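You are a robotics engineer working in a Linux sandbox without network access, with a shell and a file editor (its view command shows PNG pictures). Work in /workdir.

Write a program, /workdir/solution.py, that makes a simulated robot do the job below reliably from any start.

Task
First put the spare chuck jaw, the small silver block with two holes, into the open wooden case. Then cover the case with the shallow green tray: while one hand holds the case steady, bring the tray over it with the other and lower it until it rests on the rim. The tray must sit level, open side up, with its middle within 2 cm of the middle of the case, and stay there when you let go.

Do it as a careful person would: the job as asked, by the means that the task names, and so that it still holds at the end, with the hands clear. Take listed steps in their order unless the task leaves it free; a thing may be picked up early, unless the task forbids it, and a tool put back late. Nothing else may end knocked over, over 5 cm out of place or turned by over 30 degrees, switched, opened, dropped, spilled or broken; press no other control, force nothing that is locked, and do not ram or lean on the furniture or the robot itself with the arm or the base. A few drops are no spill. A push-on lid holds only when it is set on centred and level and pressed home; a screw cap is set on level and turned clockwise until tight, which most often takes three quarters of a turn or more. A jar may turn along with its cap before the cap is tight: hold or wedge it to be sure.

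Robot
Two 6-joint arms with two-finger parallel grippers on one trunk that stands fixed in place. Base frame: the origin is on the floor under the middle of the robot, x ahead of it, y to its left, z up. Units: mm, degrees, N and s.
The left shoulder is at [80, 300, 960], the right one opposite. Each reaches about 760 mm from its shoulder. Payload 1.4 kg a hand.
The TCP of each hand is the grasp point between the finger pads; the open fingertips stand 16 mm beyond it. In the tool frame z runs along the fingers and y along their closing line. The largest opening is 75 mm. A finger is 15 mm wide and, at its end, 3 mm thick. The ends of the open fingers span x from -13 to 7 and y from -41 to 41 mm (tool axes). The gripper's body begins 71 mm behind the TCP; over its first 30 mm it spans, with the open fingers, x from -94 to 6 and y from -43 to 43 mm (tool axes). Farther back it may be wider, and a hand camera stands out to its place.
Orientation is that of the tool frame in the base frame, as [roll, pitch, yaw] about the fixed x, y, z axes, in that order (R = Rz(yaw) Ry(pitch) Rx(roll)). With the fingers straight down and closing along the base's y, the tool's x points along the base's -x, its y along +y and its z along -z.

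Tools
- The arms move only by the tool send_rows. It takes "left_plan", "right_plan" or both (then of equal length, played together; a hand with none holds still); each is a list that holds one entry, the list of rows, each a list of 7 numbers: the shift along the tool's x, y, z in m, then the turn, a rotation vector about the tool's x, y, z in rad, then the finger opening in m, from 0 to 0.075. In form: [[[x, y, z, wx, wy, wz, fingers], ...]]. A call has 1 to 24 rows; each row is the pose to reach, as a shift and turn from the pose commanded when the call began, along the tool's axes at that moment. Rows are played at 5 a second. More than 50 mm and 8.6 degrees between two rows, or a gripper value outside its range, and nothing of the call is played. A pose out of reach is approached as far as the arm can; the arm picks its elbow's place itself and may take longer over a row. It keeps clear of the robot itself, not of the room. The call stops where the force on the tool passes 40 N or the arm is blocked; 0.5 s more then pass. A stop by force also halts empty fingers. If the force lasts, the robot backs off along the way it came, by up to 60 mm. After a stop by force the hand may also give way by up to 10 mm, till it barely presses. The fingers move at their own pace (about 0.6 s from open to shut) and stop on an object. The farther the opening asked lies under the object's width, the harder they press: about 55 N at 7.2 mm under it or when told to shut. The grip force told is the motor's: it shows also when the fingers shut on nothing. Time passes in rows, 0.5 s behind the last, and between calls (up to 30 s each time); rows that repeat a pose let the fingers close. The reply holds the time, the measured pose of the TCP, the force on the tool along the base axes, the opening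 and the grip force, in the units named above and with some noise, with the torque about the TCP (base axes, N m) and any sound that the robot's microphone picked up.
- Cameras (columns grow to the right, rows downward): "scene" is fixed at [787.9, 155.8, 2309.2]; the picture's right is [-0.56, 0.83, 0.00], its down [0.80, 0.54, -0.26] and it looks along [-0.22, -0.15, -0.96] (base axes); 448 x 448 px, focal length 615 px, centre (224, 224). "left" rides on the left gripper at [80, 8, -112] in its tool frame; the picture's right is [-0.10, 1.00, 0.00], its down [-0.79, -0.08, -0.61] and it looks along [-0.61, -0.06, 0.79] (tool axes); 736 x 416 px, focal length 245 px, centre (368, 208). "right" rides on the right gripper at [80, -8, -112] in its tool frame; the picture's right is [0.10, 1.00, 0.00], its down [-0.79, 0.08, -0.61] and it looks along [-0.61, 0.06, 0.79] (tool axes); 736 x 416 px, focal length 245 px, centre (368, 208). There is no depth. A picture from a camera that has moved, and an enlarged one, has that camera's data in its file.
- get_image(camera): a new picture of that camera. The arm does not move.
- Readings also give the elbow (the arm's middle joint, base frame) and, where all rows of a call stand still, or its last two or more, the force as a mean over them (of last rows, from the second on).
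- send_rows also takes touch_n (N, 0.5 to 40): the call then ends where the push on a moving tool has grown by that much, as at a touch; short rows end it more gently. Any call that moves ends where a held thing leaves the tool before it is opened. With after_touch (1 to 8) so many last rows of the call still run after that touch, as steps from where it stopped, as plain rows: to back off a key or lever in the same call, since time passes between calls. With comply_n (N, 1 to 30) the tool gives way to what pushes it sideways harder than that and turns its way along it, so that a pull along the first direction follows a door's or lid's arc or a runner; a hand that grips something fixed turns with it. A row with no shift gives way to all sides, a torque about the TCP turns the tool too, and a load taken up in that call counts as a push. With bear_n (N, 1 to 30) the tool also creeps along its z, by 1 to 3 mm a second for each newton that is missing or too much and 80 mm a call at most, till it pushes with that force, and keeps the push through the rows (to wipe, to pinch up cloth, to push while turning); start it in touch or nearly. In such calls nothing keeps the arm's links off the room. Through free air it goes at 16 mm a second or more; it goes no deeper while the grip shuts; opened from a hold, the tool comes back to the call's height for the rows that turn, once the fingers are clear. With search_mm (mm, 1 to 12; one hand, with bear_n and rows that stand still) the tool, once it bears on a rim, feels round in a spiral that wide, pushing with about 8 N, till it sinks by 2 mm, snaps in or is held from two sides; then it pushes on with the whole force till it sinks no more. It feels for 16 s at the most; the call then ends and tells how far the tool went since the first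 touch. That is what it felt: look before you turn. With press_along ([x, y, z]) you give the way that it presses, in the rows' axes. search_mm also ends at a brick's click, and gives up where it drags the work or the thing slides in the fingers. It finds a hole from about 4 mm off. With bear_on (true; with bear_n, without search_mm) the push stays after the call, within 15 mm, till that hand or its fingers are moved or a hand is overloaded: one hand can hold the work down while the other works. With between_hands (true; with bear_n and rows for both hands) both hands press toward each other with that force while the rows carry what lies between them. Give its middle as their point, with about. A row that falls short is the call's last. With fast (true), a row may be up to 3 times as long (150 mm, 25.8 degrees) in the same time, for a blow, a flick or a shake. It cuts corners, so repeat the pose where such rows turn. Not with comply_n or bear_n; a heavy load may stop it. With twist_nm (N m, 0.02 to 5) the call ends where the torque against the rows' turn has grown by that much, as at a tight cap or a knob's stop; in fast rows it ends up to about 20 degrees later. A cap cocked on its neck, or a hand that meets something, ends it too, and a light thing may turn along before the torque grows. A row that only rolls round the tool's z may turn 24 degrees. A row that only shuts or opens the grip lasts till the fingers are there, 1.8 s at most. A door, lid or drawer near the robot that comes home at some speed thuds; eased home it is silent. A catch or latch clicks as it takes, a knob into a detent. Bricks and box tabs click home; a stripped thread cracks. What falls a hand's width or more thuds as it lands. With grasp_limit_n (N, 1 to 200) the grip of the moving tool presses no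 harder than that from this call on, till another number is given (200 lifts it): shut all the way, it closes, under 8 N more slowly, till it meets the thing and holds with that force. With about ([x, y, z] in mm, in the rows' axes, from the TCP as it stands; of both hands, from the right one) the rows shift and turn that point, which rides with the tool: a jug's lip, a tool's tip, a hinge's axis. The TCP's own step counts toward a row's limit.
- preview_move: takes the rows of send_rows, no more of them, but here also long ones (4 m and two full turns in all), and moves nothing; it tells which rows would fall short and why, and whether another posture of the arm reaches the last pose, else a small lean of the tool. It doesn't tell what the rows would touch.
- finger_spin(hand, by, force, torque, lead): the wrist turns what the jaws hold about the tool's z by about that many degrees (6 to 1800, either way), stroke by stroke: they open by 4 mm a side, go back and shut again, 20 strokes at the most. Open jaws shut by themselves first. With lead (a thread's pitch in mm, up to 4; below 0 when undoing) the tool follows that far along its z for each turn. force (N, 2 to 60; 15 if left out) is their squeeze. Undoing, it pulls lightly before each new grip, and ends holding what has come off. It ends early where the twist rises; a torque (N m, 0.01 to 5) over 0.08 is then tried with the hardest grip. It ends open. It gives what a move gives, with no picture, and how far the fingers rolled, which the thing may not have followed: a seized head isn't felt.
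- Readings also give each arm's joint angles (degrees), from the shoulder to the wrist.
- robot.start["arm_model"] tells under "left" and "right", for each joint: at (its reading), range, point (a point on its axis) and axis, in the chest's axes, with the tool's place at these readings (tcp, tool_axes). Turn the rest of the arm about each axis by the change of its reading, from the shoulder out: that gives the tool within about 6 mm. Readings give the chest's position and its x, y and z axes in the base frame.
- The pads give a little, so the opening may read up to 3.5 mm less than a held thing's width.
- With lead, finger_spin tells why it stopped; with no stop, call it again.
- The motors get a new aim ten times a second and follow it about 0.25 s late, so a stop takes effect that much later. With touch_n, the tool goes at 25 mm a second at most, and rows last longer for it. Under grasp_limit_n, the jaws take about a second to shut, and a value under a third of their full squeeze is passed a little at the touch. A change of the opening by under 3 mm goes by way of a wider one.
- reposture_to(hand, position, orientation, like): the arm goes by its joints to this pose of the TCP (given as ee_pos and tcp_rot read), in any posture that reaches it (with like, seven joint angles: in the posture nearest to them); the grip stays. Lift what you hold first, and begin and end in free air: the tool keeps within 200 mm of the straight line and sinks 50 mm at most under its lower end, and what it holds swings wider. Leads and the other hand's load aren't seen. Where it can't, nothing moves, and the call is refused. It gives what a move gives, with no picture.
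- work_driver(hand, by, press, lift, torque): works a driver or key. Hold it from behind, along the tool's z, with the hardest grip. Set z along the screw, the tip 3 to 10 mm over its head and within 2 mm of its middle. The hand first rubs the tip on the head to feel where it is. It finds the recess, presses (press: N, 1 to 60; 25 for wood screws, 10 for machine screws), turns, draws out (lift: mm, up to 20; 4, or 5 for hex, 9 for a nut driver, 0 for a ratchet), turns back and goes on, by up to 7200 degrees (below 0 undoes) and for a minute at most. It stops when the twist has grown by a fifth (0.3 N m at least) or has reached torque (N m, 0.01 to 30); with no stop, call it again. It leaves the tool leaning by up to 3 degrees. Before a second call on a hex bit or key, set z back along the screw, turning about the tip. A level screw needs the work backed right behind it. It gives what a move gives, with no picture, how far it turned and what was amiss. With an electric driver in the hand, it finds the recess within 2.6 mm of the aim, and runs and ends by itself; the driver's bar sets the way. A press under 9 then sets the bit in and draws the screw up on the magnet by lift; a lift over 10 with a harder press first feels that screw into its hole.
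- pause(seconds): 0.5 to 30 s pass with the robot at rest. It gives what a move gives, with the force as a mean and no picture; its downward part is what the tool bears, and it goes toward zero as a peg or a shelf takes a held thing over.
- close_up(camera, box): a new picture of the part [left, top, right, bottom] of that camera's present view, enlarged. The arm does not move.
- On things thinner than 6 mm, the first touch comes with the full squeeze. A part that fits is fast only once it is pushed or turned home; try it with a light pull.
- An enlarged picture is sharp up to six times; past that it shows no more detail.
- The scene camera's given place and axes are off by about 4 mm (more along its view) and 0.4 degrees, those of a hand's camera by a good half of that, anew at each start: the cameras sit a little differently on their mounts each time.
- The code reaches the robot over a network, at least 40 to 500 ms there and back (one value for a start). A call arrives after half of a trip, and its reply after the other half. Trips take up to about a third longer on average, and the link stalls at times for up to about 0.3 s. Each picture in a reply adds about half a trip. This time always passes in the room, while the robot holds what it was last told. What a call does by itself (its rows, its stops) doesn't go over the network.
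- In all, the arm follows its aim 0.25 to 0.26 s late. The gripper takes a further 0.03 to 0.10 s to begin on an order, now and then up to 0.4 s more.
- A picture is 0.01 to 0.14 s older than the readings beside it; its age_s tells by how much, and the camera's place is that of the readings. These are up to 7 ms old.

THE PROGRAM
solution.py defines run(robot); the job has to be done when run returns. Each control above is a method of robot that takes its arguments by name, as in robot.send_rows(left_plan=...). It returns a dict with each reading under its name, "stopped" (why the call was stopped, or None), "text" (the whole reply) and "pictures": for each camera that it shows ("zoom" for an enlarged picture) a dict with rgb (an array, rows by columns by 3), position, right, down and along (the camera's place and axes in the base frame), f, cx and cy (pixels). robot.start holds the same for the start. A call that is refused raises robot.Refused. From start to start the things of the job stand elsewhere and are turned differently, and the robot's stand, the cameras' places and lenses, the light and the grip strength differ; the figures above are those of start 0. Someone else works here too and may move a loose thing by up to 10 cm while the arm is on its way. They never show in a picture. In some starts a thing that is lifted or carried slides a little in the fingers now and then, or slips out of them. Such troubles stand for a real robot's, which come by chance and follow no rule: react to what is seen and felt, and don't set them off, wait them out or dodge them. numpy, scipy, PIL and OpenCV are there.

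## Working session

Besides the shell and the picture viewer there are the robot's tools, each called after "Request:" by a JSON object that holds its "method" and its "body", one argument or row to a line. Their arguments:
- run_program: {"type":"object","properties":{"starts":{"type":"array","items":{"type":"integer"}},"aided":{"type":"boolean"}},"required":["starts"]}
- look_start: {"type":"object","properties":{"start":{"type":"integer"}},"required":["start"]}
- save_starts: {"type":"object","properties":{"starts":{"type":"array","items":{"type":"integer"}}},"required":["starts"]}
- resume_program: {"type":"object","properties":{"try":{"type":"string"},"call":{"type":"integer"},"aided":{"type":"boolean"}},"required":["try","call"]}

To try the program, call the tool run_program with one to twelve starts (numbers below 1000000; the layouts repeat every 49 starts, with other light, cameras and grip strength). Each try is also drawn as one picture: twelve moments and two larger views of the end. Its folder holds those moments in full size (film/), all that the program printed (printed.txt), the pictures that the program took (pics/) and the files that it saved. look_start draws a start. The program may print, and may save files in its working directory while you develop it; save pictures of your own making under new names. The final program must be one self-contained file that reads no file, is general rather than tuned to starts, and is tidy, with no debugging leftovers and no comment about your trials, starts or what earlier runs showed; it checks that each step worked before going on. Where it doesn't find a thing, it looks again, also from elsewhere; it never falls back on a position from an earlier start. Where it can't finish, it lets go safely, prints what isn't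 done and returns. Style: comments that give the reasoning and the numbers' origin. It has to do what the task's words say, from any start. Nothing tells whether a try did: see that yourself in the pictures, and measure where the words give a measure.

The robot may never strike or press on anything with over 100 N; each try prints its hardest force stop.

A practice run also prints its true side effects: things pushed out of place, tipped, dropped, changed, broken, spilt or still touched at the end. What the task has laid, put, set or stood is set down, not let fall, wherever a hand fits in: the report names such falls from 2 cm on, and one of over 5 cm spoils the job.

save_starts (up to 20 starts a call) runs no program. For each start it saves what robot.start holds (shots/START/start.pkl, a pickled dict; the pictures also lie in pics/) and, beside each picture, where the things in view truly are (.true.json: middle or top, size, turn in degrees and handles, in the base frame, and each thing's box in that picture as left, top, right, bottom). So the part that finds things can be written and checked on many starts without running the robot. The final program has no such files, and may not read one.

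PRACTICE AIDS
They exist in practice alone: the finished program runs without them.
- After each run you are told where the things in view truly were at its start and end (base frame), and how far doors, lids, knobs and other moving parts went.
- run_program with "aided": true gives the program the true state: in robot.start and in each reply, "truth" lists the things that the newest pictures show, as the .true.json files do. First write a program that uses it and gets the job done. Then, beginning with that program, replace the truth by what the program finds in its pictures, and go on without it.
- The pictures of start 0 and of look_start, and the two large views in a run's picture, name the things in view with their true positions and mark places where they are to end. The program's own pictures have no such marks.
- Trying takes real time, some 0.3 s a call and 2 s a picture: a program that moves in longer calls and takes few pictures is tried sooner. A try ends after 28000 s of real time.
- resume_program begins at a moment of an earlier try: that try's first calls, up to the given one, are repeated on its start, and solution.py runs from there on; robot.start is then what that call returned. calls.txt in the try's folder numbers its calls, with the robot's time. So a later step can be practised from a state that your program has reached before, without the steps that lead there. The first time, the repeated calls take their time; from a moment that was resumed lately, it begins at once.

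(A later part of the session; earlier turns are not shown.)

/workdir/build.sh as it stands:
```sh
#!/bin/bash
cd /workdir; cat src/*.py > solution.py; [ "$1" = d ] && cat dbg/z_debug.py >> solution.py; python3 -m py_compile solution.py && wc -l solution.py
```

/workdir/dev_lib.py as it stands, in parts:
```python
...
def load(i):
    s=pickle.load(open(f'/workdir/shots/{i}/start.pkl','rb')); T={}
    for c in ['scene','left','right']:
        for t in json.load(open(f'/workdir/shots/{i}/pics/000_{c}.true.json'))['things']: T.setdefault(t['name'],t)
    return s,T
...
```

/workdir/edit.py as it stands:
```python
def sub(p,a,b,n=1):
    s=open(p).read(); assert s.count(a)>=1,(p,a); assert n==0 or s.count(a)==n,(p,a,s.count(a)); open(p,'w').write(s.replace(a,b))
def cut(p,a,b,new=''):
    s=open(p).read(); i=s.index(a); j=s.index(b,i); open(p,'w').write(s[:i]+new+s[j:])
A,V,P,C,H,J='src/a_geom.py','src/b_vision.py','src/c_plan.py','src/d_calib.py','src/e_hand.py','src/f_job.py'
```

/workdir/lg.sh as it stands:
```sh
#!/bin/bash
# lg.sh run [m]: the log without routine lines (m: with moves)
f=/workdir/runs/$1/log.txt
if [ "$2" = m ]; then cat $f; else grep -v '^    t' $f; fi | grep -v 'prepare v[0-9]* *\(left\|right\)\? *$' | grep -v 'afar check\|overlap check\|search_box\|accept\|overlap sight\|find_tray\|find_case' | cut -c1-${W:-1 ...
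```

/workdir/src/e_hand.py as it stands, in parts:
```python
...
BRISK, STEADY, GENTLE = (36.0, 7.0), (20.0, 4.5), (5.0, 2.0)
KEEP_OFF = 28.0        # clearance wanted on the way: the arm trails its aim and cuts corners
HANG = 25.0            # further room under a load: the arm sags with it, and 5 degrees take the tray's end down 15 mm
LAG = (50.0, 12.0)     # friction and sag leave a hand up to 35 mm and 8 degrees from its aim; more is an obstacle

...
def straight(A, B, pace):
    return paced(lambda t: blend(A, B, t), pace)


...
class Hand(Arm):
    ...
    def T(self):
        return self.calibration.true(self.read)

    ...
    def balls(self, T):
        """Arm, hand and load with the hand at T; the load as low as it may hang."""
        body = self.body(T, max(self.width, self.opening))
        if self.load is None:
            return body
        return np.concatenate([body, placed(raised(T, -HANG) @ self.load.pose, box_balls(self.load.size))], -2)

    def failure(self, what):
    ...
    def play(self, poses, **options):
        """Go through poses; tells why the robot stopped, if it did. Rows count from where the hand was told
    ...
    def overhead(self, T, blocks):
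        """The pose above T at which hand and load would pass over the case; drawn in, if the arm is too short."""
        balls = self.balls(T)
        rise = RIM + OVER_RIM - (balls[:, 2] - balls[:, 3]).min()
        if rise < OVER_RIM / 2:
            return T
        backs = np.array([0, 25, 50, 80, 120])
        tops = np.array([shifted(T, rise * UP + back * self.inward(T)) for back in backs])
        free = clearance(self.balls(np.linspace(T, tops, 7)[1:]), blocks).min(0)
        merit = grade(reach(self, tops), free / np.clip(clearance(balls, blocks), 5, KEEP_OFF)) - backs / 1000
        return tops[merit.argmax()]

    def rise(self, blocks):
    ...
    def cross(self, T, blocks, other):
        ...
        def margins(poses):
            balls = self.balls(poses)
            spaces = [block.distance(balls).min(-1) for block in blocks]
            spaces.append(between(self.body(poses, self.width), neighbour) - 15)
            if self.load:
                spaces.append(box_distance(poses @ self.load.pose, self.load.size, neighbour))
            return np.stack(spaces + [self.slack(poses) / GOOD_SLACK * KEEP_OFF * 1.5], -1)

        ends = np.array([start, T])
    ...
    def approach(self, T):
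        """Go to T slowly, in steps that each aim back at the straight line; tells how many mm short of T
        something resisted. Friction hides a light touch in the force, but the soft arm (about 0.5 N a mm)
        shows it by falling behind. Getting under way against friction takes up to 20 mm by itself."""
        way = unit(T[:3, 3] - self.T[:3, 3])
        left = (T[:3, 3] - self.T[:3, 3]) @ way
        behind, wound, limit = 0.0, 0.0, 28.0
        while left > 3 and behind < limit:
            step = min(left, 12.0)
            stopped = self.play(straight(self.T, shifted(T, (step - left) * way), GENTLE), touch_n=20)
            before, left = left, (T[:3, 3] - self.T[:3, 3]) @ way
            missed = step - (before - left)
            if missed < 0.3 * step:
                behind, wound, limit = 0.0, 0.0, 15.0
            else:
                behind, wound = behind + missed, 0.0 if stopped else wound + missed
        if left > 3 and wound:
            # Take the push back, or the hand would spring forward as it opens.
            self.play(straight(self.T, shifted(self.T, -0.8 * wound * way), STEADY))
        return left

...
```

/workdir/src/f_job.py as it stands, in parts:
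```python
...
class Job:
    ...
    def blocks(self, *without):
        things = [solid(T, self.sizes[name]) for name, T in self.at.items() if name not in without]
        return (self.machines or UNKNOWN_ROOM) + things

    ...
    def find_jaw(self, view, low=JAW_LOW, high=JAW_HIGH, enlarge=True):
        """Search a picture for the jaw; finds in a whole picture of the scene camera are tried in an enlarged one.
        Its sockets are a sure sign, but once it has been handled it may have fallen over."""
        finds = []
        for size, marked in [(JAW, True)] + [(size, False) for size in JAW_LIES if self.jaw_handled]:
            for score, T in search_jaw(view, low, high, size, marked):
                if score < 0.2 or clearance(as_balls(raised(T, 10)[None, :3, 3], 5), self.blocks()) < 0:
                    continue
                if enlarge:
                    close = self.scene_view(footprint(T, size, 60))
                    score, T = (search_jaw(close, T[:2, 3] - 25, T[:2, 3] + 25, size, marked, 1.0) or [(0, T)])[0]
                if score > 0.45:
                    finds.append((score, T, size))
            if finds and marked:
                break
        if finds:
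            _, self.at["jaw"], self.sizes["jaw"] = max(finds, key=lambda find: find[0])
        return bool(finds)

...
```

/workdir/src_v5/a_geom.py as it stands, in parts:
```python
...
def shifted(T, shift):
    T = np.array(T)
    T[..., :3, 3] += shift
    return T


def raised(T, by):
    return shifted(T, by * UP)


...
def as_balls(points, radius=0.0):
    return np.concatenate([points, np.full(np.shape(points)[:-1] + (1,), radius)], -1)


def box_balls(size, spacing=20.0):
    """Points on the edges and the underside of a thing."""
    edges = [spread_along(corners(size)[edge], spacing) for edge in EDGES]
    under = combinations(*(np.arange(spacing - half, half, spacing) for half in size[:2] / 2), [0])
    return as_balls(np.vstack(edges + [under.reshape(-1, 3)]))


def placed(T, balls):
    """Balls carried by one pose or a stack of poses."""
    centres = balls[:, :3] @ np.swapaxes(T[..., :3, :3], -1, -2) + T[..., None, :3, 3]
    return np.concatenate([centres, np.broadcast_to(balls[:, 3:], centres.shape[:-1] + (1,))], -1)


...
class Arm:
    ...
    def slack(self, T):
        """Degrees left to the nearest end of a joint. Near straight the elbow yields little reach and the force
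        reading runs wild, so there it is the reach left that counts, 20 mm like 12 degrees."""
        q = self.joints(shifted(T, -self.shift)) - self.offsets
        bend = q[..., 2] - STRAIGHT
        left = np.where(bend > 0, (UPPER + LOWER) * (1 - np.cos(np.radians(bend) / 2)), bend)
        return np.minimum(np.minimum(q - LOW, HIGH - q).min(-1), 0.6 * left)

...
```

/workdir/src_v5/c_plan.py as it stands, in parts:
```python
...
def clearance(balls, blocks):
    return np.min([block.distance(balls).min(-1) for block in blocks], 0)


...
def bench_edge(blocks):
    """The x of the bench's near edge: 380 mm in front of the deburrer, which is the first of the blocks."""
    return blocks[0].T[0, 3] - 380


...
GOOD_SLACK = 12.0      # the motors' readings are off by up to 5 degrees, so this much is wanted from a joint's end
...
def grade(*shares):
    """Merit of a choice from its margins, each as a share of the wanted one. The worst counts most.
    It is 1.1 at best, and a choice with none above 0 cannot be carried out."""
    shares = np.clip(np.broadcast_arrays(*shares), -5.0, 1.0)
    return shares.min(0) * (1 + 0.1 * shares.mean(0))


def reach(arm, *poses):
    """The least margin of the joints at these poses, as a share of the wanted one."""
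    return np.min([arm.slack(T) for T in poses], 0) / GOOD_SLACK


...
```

```bash
cd /workdir && python3 - <<'EOF'
from edit import *
sub(H,'''            # Take the push back, or the hand would spring forward as it opens.
            self.play(straight(self.T, shifted(self.T, -0.8 * wound * way), STEADY))''','''            # Ease the push, or the hand would spring forward as it opens. More than half would lift the load again.
            self.play(straight(self.T, shifted(self.T, -0.5 * wound * way), STEADY))''')
EOF
./build.sh d; cat dbg/x_blind.py
```

```text
1949 solution.py
Job.find_tray = lambda self, view: False
_fm = Job.find_machines
Job.find_machines = lambda self, view: _fm(self, view) if view.T[2, 3] < 1400 else self.machines is not None
```

Request:
{"method": "run_program", "body": {
  "starts": [1054,1055,1061,1063,1044,1045,1046,1047],
  "aided": true
}}

```text
start 1054: the program ran to its end; ended at 205 s after 125 calls; force stops 0; side effects: none; picture: runs/034_start1054/film.png
truly, at the start (base frame, mm): soft chuck jaw middle [525.0, -195.0, 820.0], turned 28.0 degrees; small wooden case middle [456.0, 90.0, 849.0], turned -180.0 degrees; finished parts tray middle [404.0, 432.0, 822.0], turned -90.0 degrees; deburrer switch middle [598.0, -140.0, 842.0], turned to -40.0 degrees (shut -40.0, open 40.0); gauge slide middle [638.0, 155.0, 845.0], slid to 0.0 (shut 0.0, open 56.0); deburring cone middle [690.0, -140.0, 918.0], turned to 0.0 degrees (shut 0.0, open 360.0); parts scale tare button middle [614.0, 605.0, 819.0], slid to -0.0 (shut 0.0, open 2.0); sponge middle [780.0, 160.0, 816.0]; chip brush middle [795.0, 430.0, 808.0], turned -92.0 degrees
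truly, at the end (base frame, mm): small wooden case middle [457.0, 91.0, 849.0], turned -180.0 degrees; finished parts tray middle [459.0, 92.0, 920.0], turned 148.0 degrees; feed dial middle [202.0, -653.0, 1065.0], turned to 60.0 degrees (shut -60.0, open 60.0); home key middle [255.0, -659.0, 1073.0], slid to -0.0 (shut 0.0, open 3.0); chip conveyor key middle [278.0, -659.0, 1073.0], slid to -0.0 (shut 0.0, open 3.0); mode switch middle [147.0, -654.0, 1065.0], turned to 40.0 degrees (shut -40.0, open 40.0); panel key on its tie wire middle [260.0, -668.0, 1119.0], turned to 0.0 degrees (shut 0.0, open 6.0); counter zero key middle [254.0, -677.0, 1166.0], slid to -0.0 (shut 0.0, open 3.0); spindle jog key middle [222.0, -677.0, 1166.0], slid to -0.0 (shut 0.0, open 3.0); reset key middle [190.0, -677.0, 1166.0], slid to -0.0 (shut 0.0, open 3.0)
truly, parts that move: deburrer switch turns from -40 (shut) to 40 (open) degrees: -40 at the start, -40 to -40 on the way, -40 at the end; gauge slide slides from 0 (shut) to 56 (open) mm: 0 at the start, 0 to 0 on the way, 0 at the end; deburring cone turns from 0 (shut) to 360 (open) degrees: 0 at the start, 0 to 0 on the way, 0 at the end; parts scale tare button slides from 0 (shut) to 2 (open) mm: -0 at the start, -0 to -0 on the way, -0 at the end; chip conveyor key slides from 0 (shut) to 3 (open) mm: -0 at the start, -0 to -0 on the way, -0 at the end; lamp key slides from 0 (shut) to 3 (open) mm: -0 at the start, -0 to -0 on the way, -0 at the end; coolant key slides from 0 (shut) to 3 (open) mm: -0 at the start, -0 to -0 on the way, -0 at the end; mode switch turns from -40 (shut) to 40 (open) degrees: 40 at the start, 40 to 40 on the way, 40 at the end
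Setback: the right hand does not see the jaw where it was.
Done: the jaw is in the case and the tray rests on the rim, 2 mm from the middle.

start 1055: the program ran to its end; ended at 290 s after 204 calls; force stops 0; side effects: none; picture: runs/034_start1055/film.png
truly, at the start (base frame, mm): soft chuck jaw middle [375.0, -123.0, 820.0], turned -38.0 degrees; small wooden case middle [448.0, 82.0, 849.0], turned 168.0 degrees; finished parts tray middle [489.0, 417.0, 822.0], turned -90.0 degrees; deburrer switch middle [598.0, -190.0, 842.0], turned to -40.0 degrees (shut -40.0, open 40.0); gauge slide middle [638.0, 105.0, 845.0], slid to 0.0 (shut 0.0, open 56.0); deburring cone middle [690.0, -190.0, 918.0], turned to 0.0 degrees (shut 0.0, open 360.0); parts scale tare button middle [614.0, 555.0, 819.0], slid to -0.0 (shut 0.0, open 2.0); chip brush middle [795.0, 380.0, 808.0], turned -92.0 degrees; sponge middle [780.0, 113.0, 816.0]; parts scale middle [700.0, 610.0, 809.0], turned -90.0 degrees
truly, at the end (base frame, mm): soft chuck jaw middle [435.0, 83.0, 830.0], turned -11.0 degrees; small wooden case middle [447.0, 81.0, 849.0], turned 169.0 degrees; finished parts tray middle [448.0, 82.0, 920.0], turned 136.0 degrees; deburrer switch middle [598.0, -190.0, 842.0], turned to -40.0 degrees (shut -40.0, open 40.0); deburring cone middle [690.0, -190.0, 918.0], turned to 0.0 degrees (shut 0.0, open 360.0); parts scale tare button middle [614.0, 555.0, 819.0], slid to -0.0 (shut 0.0, open 2.0)
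truly, parts that move: deburrer switch turns from -40 (shut) to 40 (open) degrees: -40 at the start, -40 to -40 on the way, -40 at the end; gauge slide slides from 0 (shut) to 56 (open) mm: 0 at the start, 0 to 0 on the way, 0 at the end; deburring cone turns from 0 (shut) to 360 (open) degrees: 0 at the start, 0 to 0 on the way, 0 at the end; parts scale tare button slides from 0 (shut) to 2 (open) mm: -0 at the start, -0 to -0 on the way, -0 at the end; drives on key slides from 0 (shut) to 3 (open) mm: -0 at the start, -0 to -0 on the way, -0 at the end; home key slides from 0 (shut) to 3 (open) mm: -0 at the start, -0 to -0 on the way, -0 at the end; door key slides from 0 (shut) to 3 (open) mm: -0 at the start, -0 to -0 on the way, -0 at the end; chuck key slides from 0 (shut) to 3 (open) mm: -0 at the start, -0 to -0 on the way, -0 at the end
Setback: the jaw has slid in the fingers.
Setback: the left hand does not see the jaw where it was.
Setback: the tray has slipped out of the left hand.
Done: the jaw is in the case and the tray rests on the rim, 2 mm from the middle.

start 1061: the program ran to its end; ended at 546 s after 303 calls; force stops 0; side effects: soft jaw on the floor; picture: runs/034_start1061/film.png
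truly, at the start (base frame, mm): soft chuck jaw middle [414.0, -247.0, 820.0], turned -99.0 degrees; small wooden case middle [462.0, 21.0, 849.0], turned 54.0 degrees; finished parts tray middle [413.0, 372.0, 822.0], turned -90.0 degrees; deburrer switch middle [598.0, -140.0, 842.0], turned to -40.0 degrees (shut -40.0, open 40.0); gauge slide middle [638.0, 155.0, 845.0], slid to 0.0 (shut 0.0, open 56.0); deburring cone middle [690.0, -140.0, 918.0], turned to 0.0 degrees (shut 0.0, open 360.0); parts scale tare button middle [614.0, 605.0, 819.0], slid to -0.0 (shut 0.0, open 2.0); chip brush middle [795.0, 430.0, 808.0], turned -92.0 degrees
truly, at the end (base frame, mm): soft chuck jaw middle [83.0, -353.0, 16.0], turned -33.0 degrees; small wooden case middle [462.0, 21.0, 849.0], turned 54.0 degrees; finished parts tray middle [413.0, 372.0, 822.0], turned -90.0 degrees; feed dial middle [202.0, -653.0, 1065.0], turned to 60.0 degrees (shut -60.0, open 60.0); mode switch middle [147.0, -654.0, 1065.0], turned to 40.0 degrees (shut -40.0, open 40.0); panel key on its tie wire middle [260.0, -668.0, 1119.0], turned to 0.0 degrees (shut 0.0, open 6.0); chuck key middle [369.0, -659.0, 1073.0], slid to -0.0 (shut 0.0, open 3.0); counter zero key middle [254.0, -677.0, 1166.0], slid to -0.0 (shut 0.0, open 3.0); spindle jog key middle [222.0, -677.0, 1166.0], slid to -0.0 (shut 0.0, open 3.0); reset key middle [190.0, -677.0, 1166.0], slid to -0.0 (shut 0.0, open 3.0); drives on key middle [408.0, -661.0, 1065.0], slid to -0.0 (shut 0.0, open 3.0)
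truly, parts that move: deburrer switch turns from -40 (shut) to 40 (open) degrees: -40 at the start, -40 to -40 on the way, -40 at the end; gauge slide slides from 0 (shut) to 56 (open) mm: 0 at the start, 0 to 0 on the way, 0 at the end; deburring cone turns from 0 (shut) to 360 (open) degrees: 0 at the start, 0 to 0 on the way, 0 at the end; parts scale tare button slides from 0 (shut) to 2 (open) mm: -0 at the start, -0 to -0 on the way, -0 at the end; feed dial turns from -60 (shut) to 60 (open) degrees: 60 at the start, 60 to 60 on the way, 60 at the end; panel key on its tie wire turns from 0 (shut) to 6 (open) degrees: 0 at the start, 0 to 0 on the way, 0 at the end; mode switch turns from -40 (shut) to 40 (open) degrees: 40 at the start, 40 to 40 on the way, 40 at the end; reset key slides from 0 (shut) to 3 (open) mm: -0 at the start, -0 to -0 on the way, -0 at the end
Setback: the right hand does not see the jaw where it was.
Setback: the jaw has slipped out of the right hand.
Setback: the jaw has slipped out of the right hand.
Setback: the left hand shut to 0 mm instead of 32.
Setback: the right hand does not see the jaw where it was.
Setback: the left hand does not see the jaw where it was.
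Setback: the right hand does not see the jaw where it was.
Setback: the left hand does not see the jaw where it was.
Setback: the left hand does not see the jaw where it was.
Setback: the right hand does not see the jaw where it was.
Setback: the right hand does not see the jaw where it was.
Setback: the left hand does not see the jaw where it was.
Setback: no hand can get at the jaw.
Setback: the right hand does not see the jaw where it was.
Setback: the left hand does not see the jaw where it was.
Setback: the right hand does not see the jaw where it was.
Setback: the right hand does not see the jaw where it was.
Setback: the left hand shut to 0 mm instead of 32.
Not done: the jaw is not in the case, and the case is not covered.

start 1063: the program ran to its end; ended at 276 s after 155 calls; force stops 0; side effects: none; picture: runs/034_start1063/film.png
truly, at the start (base frame, mm): soft chuck jaw middle [624.0, -67.0, 820.0], turned 84.0 degrees; small wooden case middle [485.0, 108.0, 849.0], turned 171.0 degrees; finished parts tray middle [424.0, 484.0, 822.0], turned -90.0 degrees; deburrer switch middle [648.0, -190.0, 842.0], turned to -40.0 degrees (shut -40.0, open 40.0); gauge slide middle [688.0, 105.0, 845.0], slid to 0.0 (shut 0.0, open 56.0); deburring cone middle [740.0, -190.0, 918.0], turned to 0.0 degrees (shut 0.0, open 360.0); parts scale tare button middle [664.0, 555.0, 819.0], slid to -0.0 (shut 0.0, open 2.0)
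truly, at the end (base frame, mm): soft chuck jaw middle [469.0, 113.0, 830.0], turned -9.0 degrees; small wooden case middle [486.0, 109.0, 849.0], turned 171.0 degrees; finished parts tray middle [491.0, 108.0, 920.0], turned 135.0 degrees; home key middle [305.0, -709.0, 1073.0], slid to -0.0 (shut 0.0, open 3.0); chip conveyor key middle [328.0, -709.0, 1073.0], slid to -0.0 (shut 0.0, open 3.0); lamp key middle [351.0, -709.0, 1073.0], slid to -0.0 (shut 0.0, open 3.0); coolant key middle [373.0, -709.0, 1073.0], slid to -0.0 (shut 0.0, open 3.0); door key middle [396.0, -709.0, 1073.0], slid to -0.0 (shut 0.0, open 3.0); panel key on its tie wire middle [310.0, -718.0, 1119.0], turned to 0.0 degrees (shut 0.0, open 6.0); chuck key middle [419.0, -709.0, 1073.0], slid to -0.0 (shut 0.0, open 3.0); deburrer switch middle [648.0, -190.0, 842.0], turned to -40.0 degrees (shut -40.0, open 40.0); drives on key middle [458.0, -711.0, 1065.0], slid to -0.0 (shut 0.0, open 3.0)
truly, parts that move: deburrer switch turns from -40 (shut) to 40 (open) degrees: -40 at the start, -40 to -40 on the way, -40 at the end; gauge slide slides from 0 (shut) to 56 (open) mm: 0 at the start, 0 to 0 on the way, 0 at the end; deburring cone turns from 0 (shut) to 360 (open) degrees: 0 at the start, 0 to 0 on the way, 0 at the end; parts scale tare button slides from 0 (shut) to 2 (open) mm: -0 at the start, -0 to -0 on the way, -0 at the end; home key slides from 0 (shut) to 3 (open) mm: -0 at the start, -0 to -0 on the way, -0 at the end; chip conveyor key slides from 0 (shut) to 3 (open) mm: -0 at the start, -0 to -0 on the way, -0 at the end; lamp key slides from 0 (shut) to 3 (open) mm: -0 at the start, -0 to -0 on the way, -0 at the end; coolant key slides from 0 (shut) to 3 (open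) mm: -0 at the start, -0 to -0 on the way, -0 at the end
Done: the jaw is in the case and the tray rests on the rim, 4 mm from the middle.

start 1044: the program ran to its end; ended at 245 s after 170 calls; force stops 0; side effects: none; picture: runs/034_start1044/film.png
truly, at the start (base frame, mm): soft chuck jaw middle [593.0, -209.0, 820.0], turned 15.0 degrees; small wooden case middle [450.0, -41.0, 849.0], turned -179.0 degrees; finished parts tray middle [436.0, 282.0, 822.0], turned -90.0 degrees; deburrer switch middle [648.0, -240.0, 842.0], turned to -40.0 degrees (shut -40.0, open 40.0); parts scale tare button middle [664.0, 505.0, 819.0], slid to -0.0 (shut 0.0, open 2.0); deburring cone middle [740.0, -240.0, 918.0], turned to 0.0 degrees (shut 0.0, open 360.0); gauge slide middle [688.0, 55.0, 845.0], slid to 0.0 (shut 0.0, open 56.0); parts scale middle [750.0, 560.0, 809.0], turned -90.0 degrees
truly, at the end (base frame, mm): small wooden case middle [450.0, -41.0, 849.0], turned -179.0 degrees; finished parts tray middle [453.0, -38.0, 920.0], turned -34.0 degrees; feed dial middle [252.0, -752.0, 1065.0], turned to 60.0 degrees (shut -60.0, open 60.0); mode switch middle [197.0, -754.0, 1065.0], turned to 40.0 degrees (shut -40.0, open 40.0); home key middle [305.0, -759.0, 1073.0], slid to -0.0 (shut 0.0, open 3.0); panel key on its tie wire middle [310.0, -768.0, 1119.0], turned to 0.0 degrees (shut 0.0, open 6.0); reset key middle [240.0, -777.0, 1166.0], slid to -0.0 (shut 0.0, open 3.0); cycle stop key middle [206.0, -777.0, 1166.0], slid to -0.0 (shut 0.0, open 3.0); spindle jog key middle [272.0, -777.0, 1166.0], slid to -0.0 (shut 0.0, open 3.0); door key middle [396.0, -759.0, 1073.0], slid to -0.0 (shut 0.0, open 3.0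); cycle start key middle [172.0, -777.0, 1166.0], slid to -0.0 (shut 0.0, open 3.0); counter zero key middle [304.0, -777.0, 1166.0], slid to -0.0 (shut 0.0, open 3.0); chuck key middle [419.0, -759.0, 1073.0], slid to -0.0 (shut 0.0, open 3.0); drives on key middle [458.0, -761.0, 1065.0], slid to -0.0 (shut 0.0, open 3.0)
truly, parts that move: deburrer switch turns from -40 (shut) to 40 (open) degrees: -40 at the start, -40 to -40 on the way, -40 at the end; parts scale tare button slides from 0 (shut) to 2 (open) mm: -0 at the start, -0 to -0 on the way, -0 at the end; deburring cone turns from 0 (shut) to 360 (open) degrees: 0 at the start, 0 to 0 on the way, 0 at the end; gauge slide slides from 0 (shut) to 56 (open) mm: 0 at the start, 0 to 0 on the way, 0 at the end; feed dial turns from -60 (shut) to 60 (open) degrees: 60 at the start, 60 to 60 on the way, 60 at the end; home key slides from 0 (shut) to 3 (open) mm: -0 at the start, -0 to -0 on the way, -0 at the end; chip conveyor key slides from 0 (shut) to 3 (open) mm: -0 at the start, -0 to -0 on the way, -0 at the end; lamp key slides from 0 (shut) to 3 (open) mm: -0 at the start, -0 to -0 on the way, -0 at the end
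Setback: the jaw has slipped out of the right hand.
Setback: the jaw has slipped out of the right hand.
Done: the jaw is in the case and the tray rests on the rim, 4 mm from the middle.

start 1045: the program ran to its end; ended at 175 s after 118 calls; force stops 0; side effects: none; picture: runs/034_start1045/film.png
truly, at the start (base frame, mm): soft chuck jaw middle [359.0, -72.0, 820.0], turned -61.0 degrees; small wooden case middle [375.0, 133.0, 849.0], turned 109.0 degrees; finished parts tray middle [337.0, 483.0, 822.0], turned -90.0 degrees; deburrer switch middle [548.0, -140.0, 842.0], turned to -40.0 degrees (shut -40.0, open 40.0); deburring cone middle [640.0, -140.0, 918.0], turned to 0.0 degrees (shut 0.0, open 360.0); gauge slide middle [588.0, 155.0, 845.0], slid to 0.0 (shut 0.0, open 56.0); parts scale tare button middle [564.0, 605.0, 819.0], slid to -0.0 (shut 0.0, open 2.0); sponge middle [730.0, 206.0, 816.0]
truly, at the end (base frame, mm): small wooden case middle [375.0, 133.0, 849.0], turned 109.0 degrees; finished parts tray middle [371.0, 136.0, 920.0], turned 147.0 degrees; door key middle [296.0, -659.0, 1073.0], slid to -0.0 (shut 0.0, open 3.0); chuck key middle [319.0, -659.0, 1073.0], slid to -0.0 (shut 0.0, open 3.0); drives on key middle [358.0, -661.0, 1065.0], slid to -0.0 (shut 0.0, open 3.0); way oil key middle [374.0, -680.0, 1176.0], slid to -0.0 (shut 0.0, open 3.0); deburrer switch middle [548.0, -140.0, 842.0], turned to -40.0 degrees (shut -40.0, open 40.0); deburring cone middle [640.0, -140.0, 918.0], turned to 0.0 degrees (shut 0.0, open 360.0)
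truly, parts that move: deburrer switch turns from -40 (shut) to 40 (open) degrees: -40 at the start, -40 to -40 on the way, -40 at the end; deburring cone turns from 0 (shut) to 360 (open) degrees: 0 at the start, 0 to 0 on the way, 0 at the end; gauge slide slides from 0 (shut) to 56 (open) mm: 0 at the start, 0 to 0 on the way, 0 at the end; parts scale tare button slides from 0 (shut) to 2 (open) mm: -0 at the start, -0 to -0 on the way, -0 at the end; lamp key slides from 0 (shut) to 3 (open) mm: -0 at the start, -0 to -0 on the way, -0 at the end; chip conveyor key slides from 0 (shut) to 3 (open) mm: -0 at the start, -0 to -0 on the way, -0 at the end; home key slides from 0 (shut) to 3 (open) mm: -0 at the start, -0 to -0 on the way, -0 at the end; feed dial turns from -60 (shut) to 60 (open) degrees: 60 at the start, 60 to 60 on the way, 60 at the end
Done: the jaw is in the case and the tray rests on the rim, 5 mm from the middle.

start 1046: the program ran to its end; ended at 160 s after 115 calls; force stops 0; side effects: none; picture: runs/034_start1046/film.png
truly, at the start (base frame, mm): soft chuck jaw middle [419.0, -221.0, 820.0], turned -147.0 degrees; small wooden case middle [439.0, 25.0, 849.0], turned 6.0 degrees; finished parts tray middle [399.0, 479.0, 822.0], turned -90.0 degrees; deburrer switch middle [548.0, -190.0, 842.0], turned to -40.0 degrees (shut -40.0, open 40.0); deburring cone middle [640.0, -190.0, 918.0], turned to 0.0 degrees (shut 0.0, open 360.0); gauge slide middle [588.0, 105.0, 845.0], slid to 0.0 (shut 0.0, open 56.0); parts scale tare button middle [564.0, 555.0, 819.0], slid to -0.0 (shut 0.0, open 2.0); chip brush middle [745.0, 380.0, 808.0], turned -92.0 degrees; sponge middle [730.0, 89.0, 816.0]; parts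 scale middle [650.0, 610.0, 809.0], turned -90.0 degrees
truly, at the end (base frame, mm): small wooden case middle [439.0, 25.0, 849.0], turned 6.0 degrees; finished parts tray middle [442.0, 27.0, 920.0], turned 151.0 degrees; door key middle [296.0, -709.0, 1073.0], slid to -0.0 (shut 0.0, open 3.0); chuck key middle [319.0, -709.0, 1073.0], slid to -0.0 (shut 0.0, open 3.0); drives on key middle [358.0, -711.0, 1065.0], slid to -0.0 (shut 0.0, open 3.0); way oil key middle [374.0, -730.0, 1176.0], slid to -0.0 (shut 0.0, open 3.0); deburrer switch middle [548.0, -190.0, 842.0], turned to -40.0 degrees (shut -40.0, open 40.0); deburring cone middle [640.0, -190.0, 918.0], turned to 0.0 degrees (shut 0.0, open 360.0)
truly, parts that move: deburrer switch turns from -40 (shut) to 40 (open) degrees: -40 at the start, -40 to -40 on the way, -40 at the end; deburring cone turns from 0 (shut) to 360 (open) degrees: 0 at the start, 0 to 0 on the way, 0 at the end; gauge slide slides from 0 (shut) to 56 (open) mm: 0 at the start, 0 to 0 on the way, 0 at the end; parts scale tare button slides from 0 (shut) to 2 (open) mm: -0 at the start, -0 to -0 on the way, -0 at the end; drives on key slides from 0 (shut) to 3 (open) mm: -0 at the start, -0 to -0 on the way, -0 at the end; press ram slides from 0 (shut) to 40 (open) mm: -0 at the start, -0 to -0 on the way, -0 at the end; door key slides from 0 (shut) to 3 (open) mm: -0 at the start, -0 to -0 on the way, -0 at the end; chuck key slides from 0 (shut) to 3 (open) mm: -0 at the start, -0 to -0 on the way, -0 at the end
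Done: the jaw is in the case and the tray rests on the rim, 3 mm from the middle.

start 1047: the program ran to its end; ended at 224 s after 159 calls; force stops 0; side effects: none; picture: runs/034_start1047/film.png
truly, at the start (base frame, mm): soft chuck jaw middle [539.0, -132.0, 820.0], turned -11.0 degrees; small wooden case middle [464.0, 92.0, 849.0], turned -100.0 degrees; finished parts tray middle [483.0, 533.0, 822.0], turned -90.0 degrees; deburrer switch middle [598.0, -240.0, 842.0], turned to -40.0 degrees (shut -40.0, open 40.0); deburring cone middle [690.0, -240.0, 918.0], turned to 0.0 degrees (shut 0.0, open 360.0); parts scale tare button middle [614.0, 505.0, 819.0], slid to -0.0 (shut 0.0, open 2.0); gauge slide middle [638.0, 55.0, 845.0], slid to 0.0 (shut 0.0, open 56.0); parts scale middle [700.0, 560.0, 809.0], turned -90.0 degrees; chip brush middle [795.0, 330.0, 808.0], turned -92.0 degrees; sponge middle [780.0, 149.0, 816.0]
truly, at the end (base frame, mm): small wooden case middle [466.0, 92.0, 849.0], turned -100.0 degrees; finished parts tray middle [467.0, 90.0, 920.0], turned -134.0 degrees; deburrer switch middle [598.0, -240.0, 842.0], turned to -40.0 degrees (shut -40.0, open 40.0); deburring cone middle [690.0, -240.0, 918.0], turned to 0.0 degrees (shut 0.0, open 360.0)
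truly, parts that move: deburrer switch turns from -40 (shut) to 40 (open) degrees: -40 at the start, -40 to -40 on the way, -40 at the end; deburring cone turns from 0 (shut) to 360 (open) degrees: 0 at the start, 0 to 0 on the way, 0 at the end; parts scale tare button slides from 0 (shut) to 2 (open) mm: -0 at the start, -0 to -0 on the way, -0 at the end; gauge slide slides from 0 (shut) to 56 (open) mm: 0 at the start, 0 to 0 on the way, 0 at the end
Setback: the tray has slipped out of the left hand.
Done: the jaw is in the case and the tray rests on the rim, 1 mm from the middle.
```

```bash
cd /workdir && W=170 ./lg.sh 034_start1061 m | sed -n 7,150p
```

```text
  fit_from_afar fit_level tray share 1.00 seen 928 diff [0. 0. 0.]
  search_jaw [78. 32. 40.] True 0.57 [ 418. -253.  800.] 80; 0.16 [661. 120. 800.] 0; 0.15 [644. 279. 800.] 60 cpu 1.3
  search_jaw [78. 32. 40.] True 0.89 [ 418. -252.  800.] 80
  survey case [465.  16. 800.] 54 | tray [414. 368. 800.] 90 | jaw [ 418. -252.  800.] 80 in False cpu 2.9
  plan_jaw 1.04 right lean 20 skew [0. 0.] x 0 op 58.0 spot None cpu 1.8
    t19.6 r n18  at [ 456. -112.  976.] err [5. 3. 1. 1. 0. 0.] F [-10.  -1.  -4.] w 74.9  
  cross right slack 28
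  fit_outline case share 0.92 seen 724 diff [-2.7  7.4  6.4  1.  -0.1 -0.8] tilt 1.0
  learn right [ 4.4 -4.4 -4.2 -1.  -0.   0.7]
  plan_jaw 1.05 right lean 20 skew [0. 0.] x 0 op 58.0 spot None cpu 1.4
    t24.0 r n6  at [ 421. -265.  942.] err [-6. -4.  3. -1. -0. -1.] F [6. 1. 1.] w 58.0  
  cross right slack 22
    t26.2 r n5  at [ 415. -271.  881.] err [-0.  2. -6. -0.  1. -0.] F [0. 0. 1.] w 58.0  
  fit_jaw 0.19 diff [-16.8 -27.3  -6.9   4. ]
Setback: the right hand does not see the jaw where it was.
    t29.5 r n5  at [ 413. -270.  935.] err [ 3. -1. 10.  0. -2.  0.] F [-3.  0. -3.] w 58.0  
    t33.7 r n17  at [ 295. -386. 1044.] err [-1.  1. -4.  0.  1. -1.] F [4. 0. 5.] w 58.0  
  cross right slack 22
  fit_from_afar fit_level tray share 1.00 seen 928 diff [0. 0. 0.]
  search_jaw [78. 32. 40.] True 0.57 [ 373. -340.  800.] 80; 0.15 [661. 120. 800.] 0; 0.14 [644. 279. 800.] 60 cpu 1.5
  search_jaw [78. 32. 40.] True 0.92 [ 373. -338.  800.] 80
  survey case [465.  16. 800.] 54 | tray [414. 368. 800.] 90 | jaw [ 373. -338.  800.] 80 in False cpu 3.1
  plan_jaw 1.05 right lean 20 skew [ 0. -0.] x 0 op 58.0 spot None cpu 1.9
    t42.9 r n14  at [ 375. -321.  946.] err [ 1.  0. -1. -0.  0.  1.] F [-2.  0.  0.] w 58.0  
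  cross right slack 15
    t45.1 r n5  at [ 379. -320.  878.] err [-3. -0. -3. -0.  1.  1.] F [-1.  0.  2.] w 58.0  
  fit_jaw 0.61 diff [-1.4 -3.4 -0.7  1.6]
  learn right [ 1.3 -1.6 -1.6 -0.4  0.9  0.8]
    t47.4 r n2  at [ 375. -320.  874.] err [ 0. -1.  1.  0. -1. -0.] F [-1. -1.  0.] w 58.0  
    t49.0 r n4 T at [ 375. -326.  863.] err [ 0.  1. -1.  0.  0. -0.] F [-0.  1.  2.] w 58.0  
    t50.6 r n4 T at [ 375. -328.  853.] err [-0. -1. -1.  0.  0.  0.] F [0. 1. 1.] w 58.0  
    t52.2 r n4 T at [ 373. -333.  841.] err [1. 1. 1. 0. 0. 0.] F [-1.  1.  1.] w 58.0  
    t53.8 r n4 T at [ 375. -337.  830.] err [-2. -0. -0.  0.  0. -0.] F [1. 1. 2.] w 58.0  
    t54.9 r n2 T at [ 372. -340.  826.] err [ 1.  1. -0. -0. -0. -0.] F [2. 2. 1.] w 58.0  
    t56.6 r n1  at [ 371. -340.  825.] err [ 1. -0.  1.  0. -0. -0.] F [-1.  1.  1.] w 31.7  
    t58.2 r n4  at [ 364. -339.  859.] err [ 7. -1. 11. -0. -2.  0.] F [ 0. -0. -5.] w 31.7  
  prepare v15 right truth [363.0, -333.0, 854.0] yaw -98.0 tilt 2 | est [ 364. -338.  854.] yaw 82 tilt 2.4
  fit_held_jaw 0.66 slide 3.6
    t61.1 r n8  at [ 354. -338.  943.] err [-8. -0. 35. -0.  1. -0.] F [0. 0. 0.] w 0.0 (right hand): the held thing left the tool; the commanded pose is now the 
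Setback: the jaw has slipped out of the right hand.
    t62.2 r n1  at [ 354. -338.  943.] err [ 0.  0. -0. -0. -0.  0.] F [ 0. -0. -0.] w 14.0  
    t63.8 r n4 T at [ 354. -337.  953.] err [ 0. -1.  2.  0. -0. -0.] F [-2. -1. -1.] w 14.0  
    t65.4 r n4 T at [ 354. -338.  962.] err [ 1.  0.  3. -0. -1.  0.] F [-0.  1. -2.] w 14.0  
    t67.0 r n4 T at [ 354. -338.  973.] err [ 1. -0.  0.  0. -0.  0.] F [ 4. -1. -1.] w 14.0  
    t68.4 r n3  at [ 353. -338.  995.] err [1. 1. 0. 0. 0. 0.] F [-1. -0. -2.] w 14.0  
    t73.5 r n20  at [ 297. -386. 1043.] err [-2.  0. -3. -0.  1.  0.] F [ 1. -0.  1.] w 14.0  
  cross right slack 22
  fit_from_afar fit_level tray share 1.00 seen 928 diff [ 0. -0.  0.]
  foreign_area 0
  search_jaw [78. 32. 40.] True 0.54 [ 363. -347.  800.] 85; 0.16 [661. 120. 800.] 0; 0.15 [644. 279. 800.] 60 cpu 1.4
  search_jaw [78. 32. 40.] True 0.87 [ 362. -347.  800.] 85
  survey case [465.  16. 800.] 54 | tray [414. 368. 800.] 90 | jaw [ 362. -347.  800.] 85 in False cpu 2.9
  plan_jaw 1.05 right lean 20 skew [ 0. -0.] x 0 op 58.0 spot None cpu 2.1
    t82.5 r n13  at [ 361. -328.  946.] err [ 3. -1. -1. -1.  0. -0.] F [-5. -1. -1.] w 57.7  
  cross right slack 18
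    t84.8 r n5  at [ 368. -329.  880.] err [-4. -0. -5.  0.  0.  0.] F [ 0. -1.  2.] w 57.7  
  fit_jaw 0.61 diff [0.1 2.8 1.5 0. ]
  learn right [ 1.1 -2.8 -2.2 -0.5  0.9  0.8]
    t87.1 r n2  at [ 363. -328.  873.] err [ 1.  0.  2.  0. -0.  0.] F [ 0. -1.  1.] w 57.7  
    t88.7 r n4 T at [ 364. -332.  863.] err [-2. -1. -1.  0.  0. -0.] F [-2.  1.  1.] w 57.7  
    t90.3 r n4 T at [ 363. -336.  853.] err [-0.  0. -1.  0.  0. -0.] F [-1.  0.  2.] w 57.7  
    t91.9 r n4 T at [ 363. -340.  841.] err [-0.  0.  0.  0.  0.  0.] F [2. 2. 1.] w 57.7  
    t93.5 r n4 T at [ 362. -346.  828.] err [ 1.  2.  1. -0. -0.  0.] F [0. 1. 2.] w 57.7  
    t95.2 r n1  at [ 362. -345.  828.] err [ 0. -0.  0.  0. -0. -0.] F [-0.  0.  3.] w 31.7  
    t96.7 r n4  at [ 353. -343.  861.] err [ 9. -2. 12. -0. -2. -0.] F [-1.  0. -7.] w 31.7  
  prepare v22 right truth [350.0, -340.0, 849.0] yaw -94.0 tilt 3 | est [ 352. -344.  853.] yaw 85 tilt 2.7
  fit_held_jaw 0.66 slide 8.8
    t100.4 r n8  at [ 338. -343.  984.] err [-1.  0. -3. -0.  1.  0.] F [1. 1. 0.] w 0.0 (right hand): the held thing left the tool; the commanded pose is now the ['heard
Setback: the jaw has slipped out of the right hand.
    t101.6 r n1  at [ 338. -343.  984.] err [-0. -0.  0. -0. -0. -0.] F [ 0.  1. -0.] w 14.0  
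    t103.2 r n4 T at [ 337. -343.  994.] err [ 1. -0.  2. -0. -0. -0.] F [-3.  1. -2.] w 14.0  
    t104.8 r n4 T at [ 338. -343. 1007.] err [ 1.  0. -1.  0.  0. -0.] F [-4.  1. -3.] w 14.0  
    t106.3 r n3 T at [ 337. -342. 1015.] err [ 1. -0. -1.  0.  0. -0.] F [-6.  1. -4.] w 14.0  
    t107.7 r n3  at [ 339. -343. 1033.] err [-1.  0.  3.  0.  0. -0.] F [-4.  1. -3.] w 14.0  
    t112.6 r n19  at [ 295. -386. 1043.] err [-0.  0. -3.  0. -1.  1.] F [4. 0. 4.] w 14.0  
  cross right slack 22
  fit_from_afar fit_level tray share 1.00 seen 928 diff [0. 0. 0.]
  foreign_area 0
  search_jaw [78. 32. 40.] True 0.16 [661. 120. 800.] 0; 0.14 [644. 279. 800.] 60; 0.13 [625.  13. 800.] 45 cpu 1.4
  search_jaw [78. 32. 40.] False 0.60 [ 633. -153.  800.] 95; 0.51 [666. 150. 800.] 0; 0.49 [662. 213. 800.] 175 cpu 1.2
  search_jaw [78. 40. 32.] False 0.51 [ 636. -159.  800.] 90; 0.50 [663. 214. 800.] 0; 0.39 [243. 245. 800.] 135 cpu 1.2
  search_jaw [78. 40. 32.] False 0.36 [246. 242. 800.] 135
  search_jaw [40. 32. 78.] False 0.40 [231. 169. 800.] 115 cpu 1.3
  search_jaw [40. 32. 78.] False 0.50 [229. 170. 800.] 105
  survey case [465.  16. 800.] 54 | tray [414. 368. 800.] 90 | jaw [229. 170. 800.] 105 in False cpu 6.6
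  plan_jaw 1.04 left lean 20 skew [ 0. -0.] x 0 op 58.0 spot None
    t125.5 l n21  at [403. 128. 980.] err [-0. -3. -3.  0.  0. -1.] F [-3.  2. -1.] w 74.9  
  cross left slack 59
  fit_outline case share 0.98 seen 724 diff [ 2.   1.3  0.4  0.8 -2.5 -3.3] tilt 2.6
  learn left [-0.7 -2.1  0.4 -0.9  2.4  3.2]
  plan_jaw 1.04 left lean 20 skew [ 0. -0.] x 0 op 58.0 spot None
    t129.1 l n7  at [228. 182. 945.] err [-4.  6. -0.  1. -0.  0.] F [4. 1. 2.] w 58.0  
  cross left slack 30
    t130.9 l n3  at [220. 189. 912.] err [ 4. -2.  1. -0. -1.  0.] F [ 3. -1.  2.] w 58.0  
  fit_jaw 0.52 diff [16.2  9.4 10.9 -2.4]
  learn left [-11.3  -7.7  -7.1  -1.2   2.8   4. ]
    t133.6 l n3  at [225. 189. 910.] err [ 3. -1.  3. -0.  0. -0.] F [-1. -1. -1.] w 58.0  
    t135.2 l n4 T at [231. 185. 904.] err [-4. -0. -5.  0.  1.  0.] F [1. 1. 2.] w 58.0  
    t136.8 l n4 T at [228. 182. 891.] err [ 0. -0.  1. -0. -0.  0.] F [3. 1. 2.] w 58.0  
    t138.4 l n4 T at [230. 177. 881.] err [-1.  0. -1.  0.  0. -0.] F [1. 2. 3.] w 58.0  
    t139.9 l n4 T at [230. 174. 868.] err [ 1. -1.  1. -0.  0. -0.] F [1. 0. 2.] w 58.0  
    t141.3 l n3 T at [231. 171. 864.] err [ 1. -1. -0. -0. -0.  0.] F [-0.  1.  2.] w 58.0  
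    t142.7 l n1  at [231. 172. 863.] err [ 0. -0.  1. -0. -0.  0.] F [-0.  2.  1.] w 0.0  
Setback: the left hand shut to 0 mm instead of 32.
    t143.9 l n1  at [231. 171. 863.] err [-0.  0. -0. -0.  0. -0.] F [ 2.  2. -0.] w 14.0  
    t145.5 l n4 T at [229. 175. 870.] err [ 2. -0.  5. -0. -0. -0.] F [-0.  0. -2.] w 14.0  
    t147.1 l n4 T at [230. 177. 881.] err [-0.  0.  1. -0. -0. -0.] F [-0. -1. -2.] w 14.0  
    t148.6 l n4 T at [230. 181. 891.] err [-0. -1.  0. -0.  0. -0.] F [ 0. -1. -1.] w 14.0  
    t150.0 l n3  at [228. 188. 913.] err [ 0. -0. -0. -0. -0.  0.] F [-1. -0. -1.] w 14.0  
    t151.6 l n3  at [228. 188. 946.] err [-0. -0. -1.  0.  0.  0.] F [-1.  0. -3.] w 14.0  
    t157.2 l n24  at [ 150.  534. 1039.] err [-4.  1.  1.  1.  1.  0.] F [ 1. -0.  1.] w 14.0  
  cross left slack 22
  fit_from_afar fit_level tray share 1.00 seen 928 diff [0. 0. 0.]
  foreign_area 0
  search_jaw [78. 32. 40.] True 0.16 [661. 120. 800.] 0; 0.14 [644. 279. 800.] 60; 0.13 [623.  11. 800.] 50 cpu 1.2
  search_jaw [78. 32. 40.] False 0.60 [ 633. -153.  800.] 95; 0.51 [666. 150. 800.] 0; 0.48 [662. 213. 800.] 175
  search_jaw [78. 40. 32.] False 0.52 [663. 213. 800.] 0; 0.51 [ 636. -159.  800.] 90; 0.35 [241. 247. 800.] 135 cpu 1.0
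  search_jaw [78. 40. 32.] False 0.35 [242. 245. 800.] 135
  search_jaw [40. 32. 78.] False 0.39 [231. 169. 800.] 115 cpu 1.1
  search_jaw [40. 32. 78.] False 0.49 [229. 170. 800.] 105
  survey case [465.  16. 800.] 54 | tray [414. 368. 800.] 90 | jaw [229. 170. 800.] 105 in False cpu 5.9
  plan_jaw 1.04 right lean 28 skew [0. 0.] x 0 op 58.0 spot None
    t169.3 r n21  at [236. 143. 947.] err [-1.  3. -2.  0.  1.  0.] F [-2. -6. -3.] w 57.7  
  cross right slack 34
    t171.1 r n3  at [235. 148. 916.] err [ 0. -2. -6. -1.  1. -0.] F [1. 3. 2.] w 57.7  
  fit_jaw 0.22 diff [ 40.5 -25.6   9.    8. ]
Setback: the right hand does not see the jaw where it was.
    t173.9 r n3  at [234. 149. 940.] err [ 1. -0.  5.  0. -0.  0.] F [-4. -9. -3.] w 57.7  
    t179.0 r n21  at [ 300. -382. 1040.] err [-5. -3. -0.  0. -0. -1.] F [-2.  1. -2.] w 57.7  
  cross right slack 22
  fit_from_afar fit_level tray share 1.00 seen 928 diff [ 0. -0.  0.]
  foreign_area 0
  search_jaw [78. 32. 40.] True 0.16 [661. 120. 800.] 0; 0.15 [644. 279. 800.] 60; 0.13 [625.  13. 800.] 45 cpu 1.4
  search_jaw [78. 32. 40.] False 0.65 [ 633. -153.  800.] 90; 0.51 [666. 150. 800.] 0; 0.49 [662. 213. 800.] 175 cpu 1.2
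  search_jaw [78. 40. 32.] False 0.52 [ 636. -159.  800.] 90; 0.51 [663. 214. 800.] 0; 0.35 [243. 245. 800.] 135 cpu 1.2
  search_jaw [78. 40. 32.] False 0.37 [243. 244. 800.] 135
  search_jaw [40. 32. 78.] False 0.39 [231. 169. 800.] 115; 0.35 [265. 239. 800.] 30 cpu 1.2
  search_jaw [40. 32. 78.] False 0.47 [229. 170. 800.] 105
  search_jaw [40. 32. 78.] False 0.39 [264. 235. 800.] 45
  survey case [465.  16. 800.] 54 | tray [414. 368. 800.] 90 | jaw [229. 170. 800.] 105 in False cpu 6.6
  plan_jaw 0.99 left lean 48 skew [ 0. -0.] x 0 op 58.0 spot None
    t192.4 l n23  at [217. 210. 942.] err [ 1. -3.  1. -1. -0. -1.] F [1. 1. 2.] w 58.0  
  cross left slack 29
    t194.5 l n4  at [220. 206. 900.] err [-1.  1. -1. -0.  0.  0.] F [-0.  1.  2.] w 58.0  
```

```bash
cd /workdir && python3 - <<'EOF'
from edit import *
sub(H,'''HANG = 25.0            # further room under a load: the arm sags with it, and 5 degrees take the tray's end down 15 mm
''','''HANG = 0.08            # further room under a load, as a share of its length: it may swing down by 5 degrees
INBOARD = 100.0        # distance wanted between a load and the bench's edge: what falls may tumble half that far
''')
sub(H,'''        return np.concatenate([body, placed(raised(T, -HANG) @ self.load.pose, box_balls(self.load.size))], -2)
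''','''        load = raised(T @ self.load.pose, -HANG * self.load.size[0])
        return np.concatenate([body, placed(load, box_balls(self.load.size))], -2)

    def inboard(self, T, blocks):
        """How far the load is from the bench's edge with the hand at T, as a share of what is wanted."""
        return ((T @ self.load.pose)[..., 0, 3] - bench_edge(blocks)) / INBOARD if self.load else np.ones(T.shape[:-2])
''')
sub(H,'''        """The pose above T at which hand and load would pass over the case; drawn in, if the arm is too short."""''',
'''        """The pose above T at which hand and load would pass over the case;
        drawn in if the arm is too short, or farther out if the load would be near the bench's edge."""''')
sub(H,'''backs = np.array([0, 25, 50, 80, 120])''','''backs = np.array([0, 25, 50, 80, 120, -25, -50, -75])''')
sub(H,'''        free = clearance(self.balls(np.linspace(T, tops, 7)[1:]), blocks).min(0)
        merit = grade(reach(self, tops), free / np.clip(clearance(balls, blocks), 5, KEEP_OFF)) - backs / 1000
''','''        free = clearance(self.balls(np.linspace(T, tops, 7)[1:]), blocks).min(0)
        free /= np.clip(clearance(balls, blocks), 5, KEEP_OFF)
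        merit = grade(reach(self, tops), free, self.inboard(tops, blocks)) - abs(backs) / 1000
''')
sub(H,'''            return np.stack(spaces + [self.slack(poses) / GOOD_SLACK * KEEP_OFF * 1.5], -1)
''','''            shares = [1.5 * reach(self, poses), self.inboard(poses, blocks)]
            return np.stack(spaces + [share * KEEP_OFF for share in shares], -1)
''')
sub(J,'''                if score < 0.2 or clearance(as_balls(raised(T, 10)[None, :3, 3], 5), self.blocks()) < 0:
                    continue
''','''                taken = clearance(as_balls(raised(T, 10)[None, :3, 3], 5), self.blocks()) < 0
                if score < 0.2 or taken or T[0, 3] < bench_edge(self.machines):
                    continue
''')
EOF
cat dev_mc.py | head -70; grep -n "bench_edge" src/*.py
```

```text
from dev_lib import *
import time,sys
from multiprocessing import Pool
def lean(G): return np.degrees(np.arctan2(-(G[:2,2]@unit(G[:2,0])),-G[2,2]))
what=sys.argv[1]; N=int(sys.argv[2])
def one(i):
    s,T=load(i); B=machine_blocks(anchor(T)); at0={n:tpose(T,n) for n in ('jaw','case','tray')}; sizes=dict(jaw=JAW,case=CASE,tray=TRAY)
    arms=[Arm('left'),Arm('right')]; rng=np.random.default_rng(i); out=[]
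    for k in range(N):
        at=dict(at0); n='case' if what=='cover' or k%2 else 'jaw'
        for _ in range(100):
            if k==0: break
            r,w=rng.uniform(50,100),rng.uniform(0,6.28)
            P=standing(at0[n][:2,3]+r*np.array([np.cos(w),np.sin(w)]),heading(at0[n])+rng.uniform(-12,12))
            if P[0,3]>bench_edge(B)+(90 if n=='case' else 45) and clearance(placed(P,box_balls(sizes[n])),B+[solid(at0[m],sizes[m]) for m in at0 if m!=n])>8: at[n]=P; break
        jaw,case,tray=at['jaw'],at['case'],at['tray']
        if what=='cover':
            c=plan_cover(*arms,tray,case,B); o=f'{i:2d}.{k} case {case[:2,3].round()} '
            if c.merit>0 and c.hold is None:
                o+=f'MOVE {c.merit:.2f} {c.goal[:2,3].round()} {heading(c.goal):.0f} -> '; c=plan_cover(*arms,c.goal,case,B)
            o+=f'{c.merit:.2f}'
            if c.merit>0: o+=f' lean {lean(c.grasp):3.0f} at {c.grasp[:2,3]} goal {heading(c.goal):.0f} {"AGAIN" if c.hold is None else ""}'
            out.append((c.merit,o))
        else:
            p=plan_jaw(arms,jaw,JAW,case,B+[solid(tray,TRAY)]); o=f'{i:2d}.{k} {n} jaw {jaw[:2,3].round()} case {case[:2,3].round()} {p.merit:.2f} '
            if p.hand:
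                g=p.grasp; q=squared(g); r=rotvec(g[:3,:3]@q[:3,:3].T)
                o+=f'{p.hand.name[0]} lean {lean(q):3.0f} roll {r[0]:3.0f} tw {r[2]:3.0f} x {g[0,3]:3.0f} op {p.opening:.0f} {"" if p.spot is None else p.spot[:2,3].round()}'
            out.append((p.merit,o))
    return out
with Pool(2) as P: R=sum(P.map(one,range(49)),[])
for m,o in R:
    if m<0.4 or 'MOVE' in o: print(o)
print(len(R),np.histogram([m for m,o in R],[-9,0.001,0.2,0.4,0.6,0.8,2])[0])
src/c_plan.py:59:def bench_edge(blocks):
src/c_plan.py:113:    usable = (spots[:, 0, 3] > bench_edge(blocks) + 60) & (reach_in(arm, spots @ held) > 0)
src/e_hand.py:114:        return ((T @ self.load.pose)[..., 0, 3] - bench_edge(blocks)) / INBOARD if self.load else np.ones(T.shape[:-2])
src/f_job.py:82:            least_x = bench_edge(self.machines) + 40 - hand.base[0] if hand.load else -np.inf
src/f_job.py:255:                if score < 0.2 or taken or T[0, 3] < bench_edge(self.machines):
```

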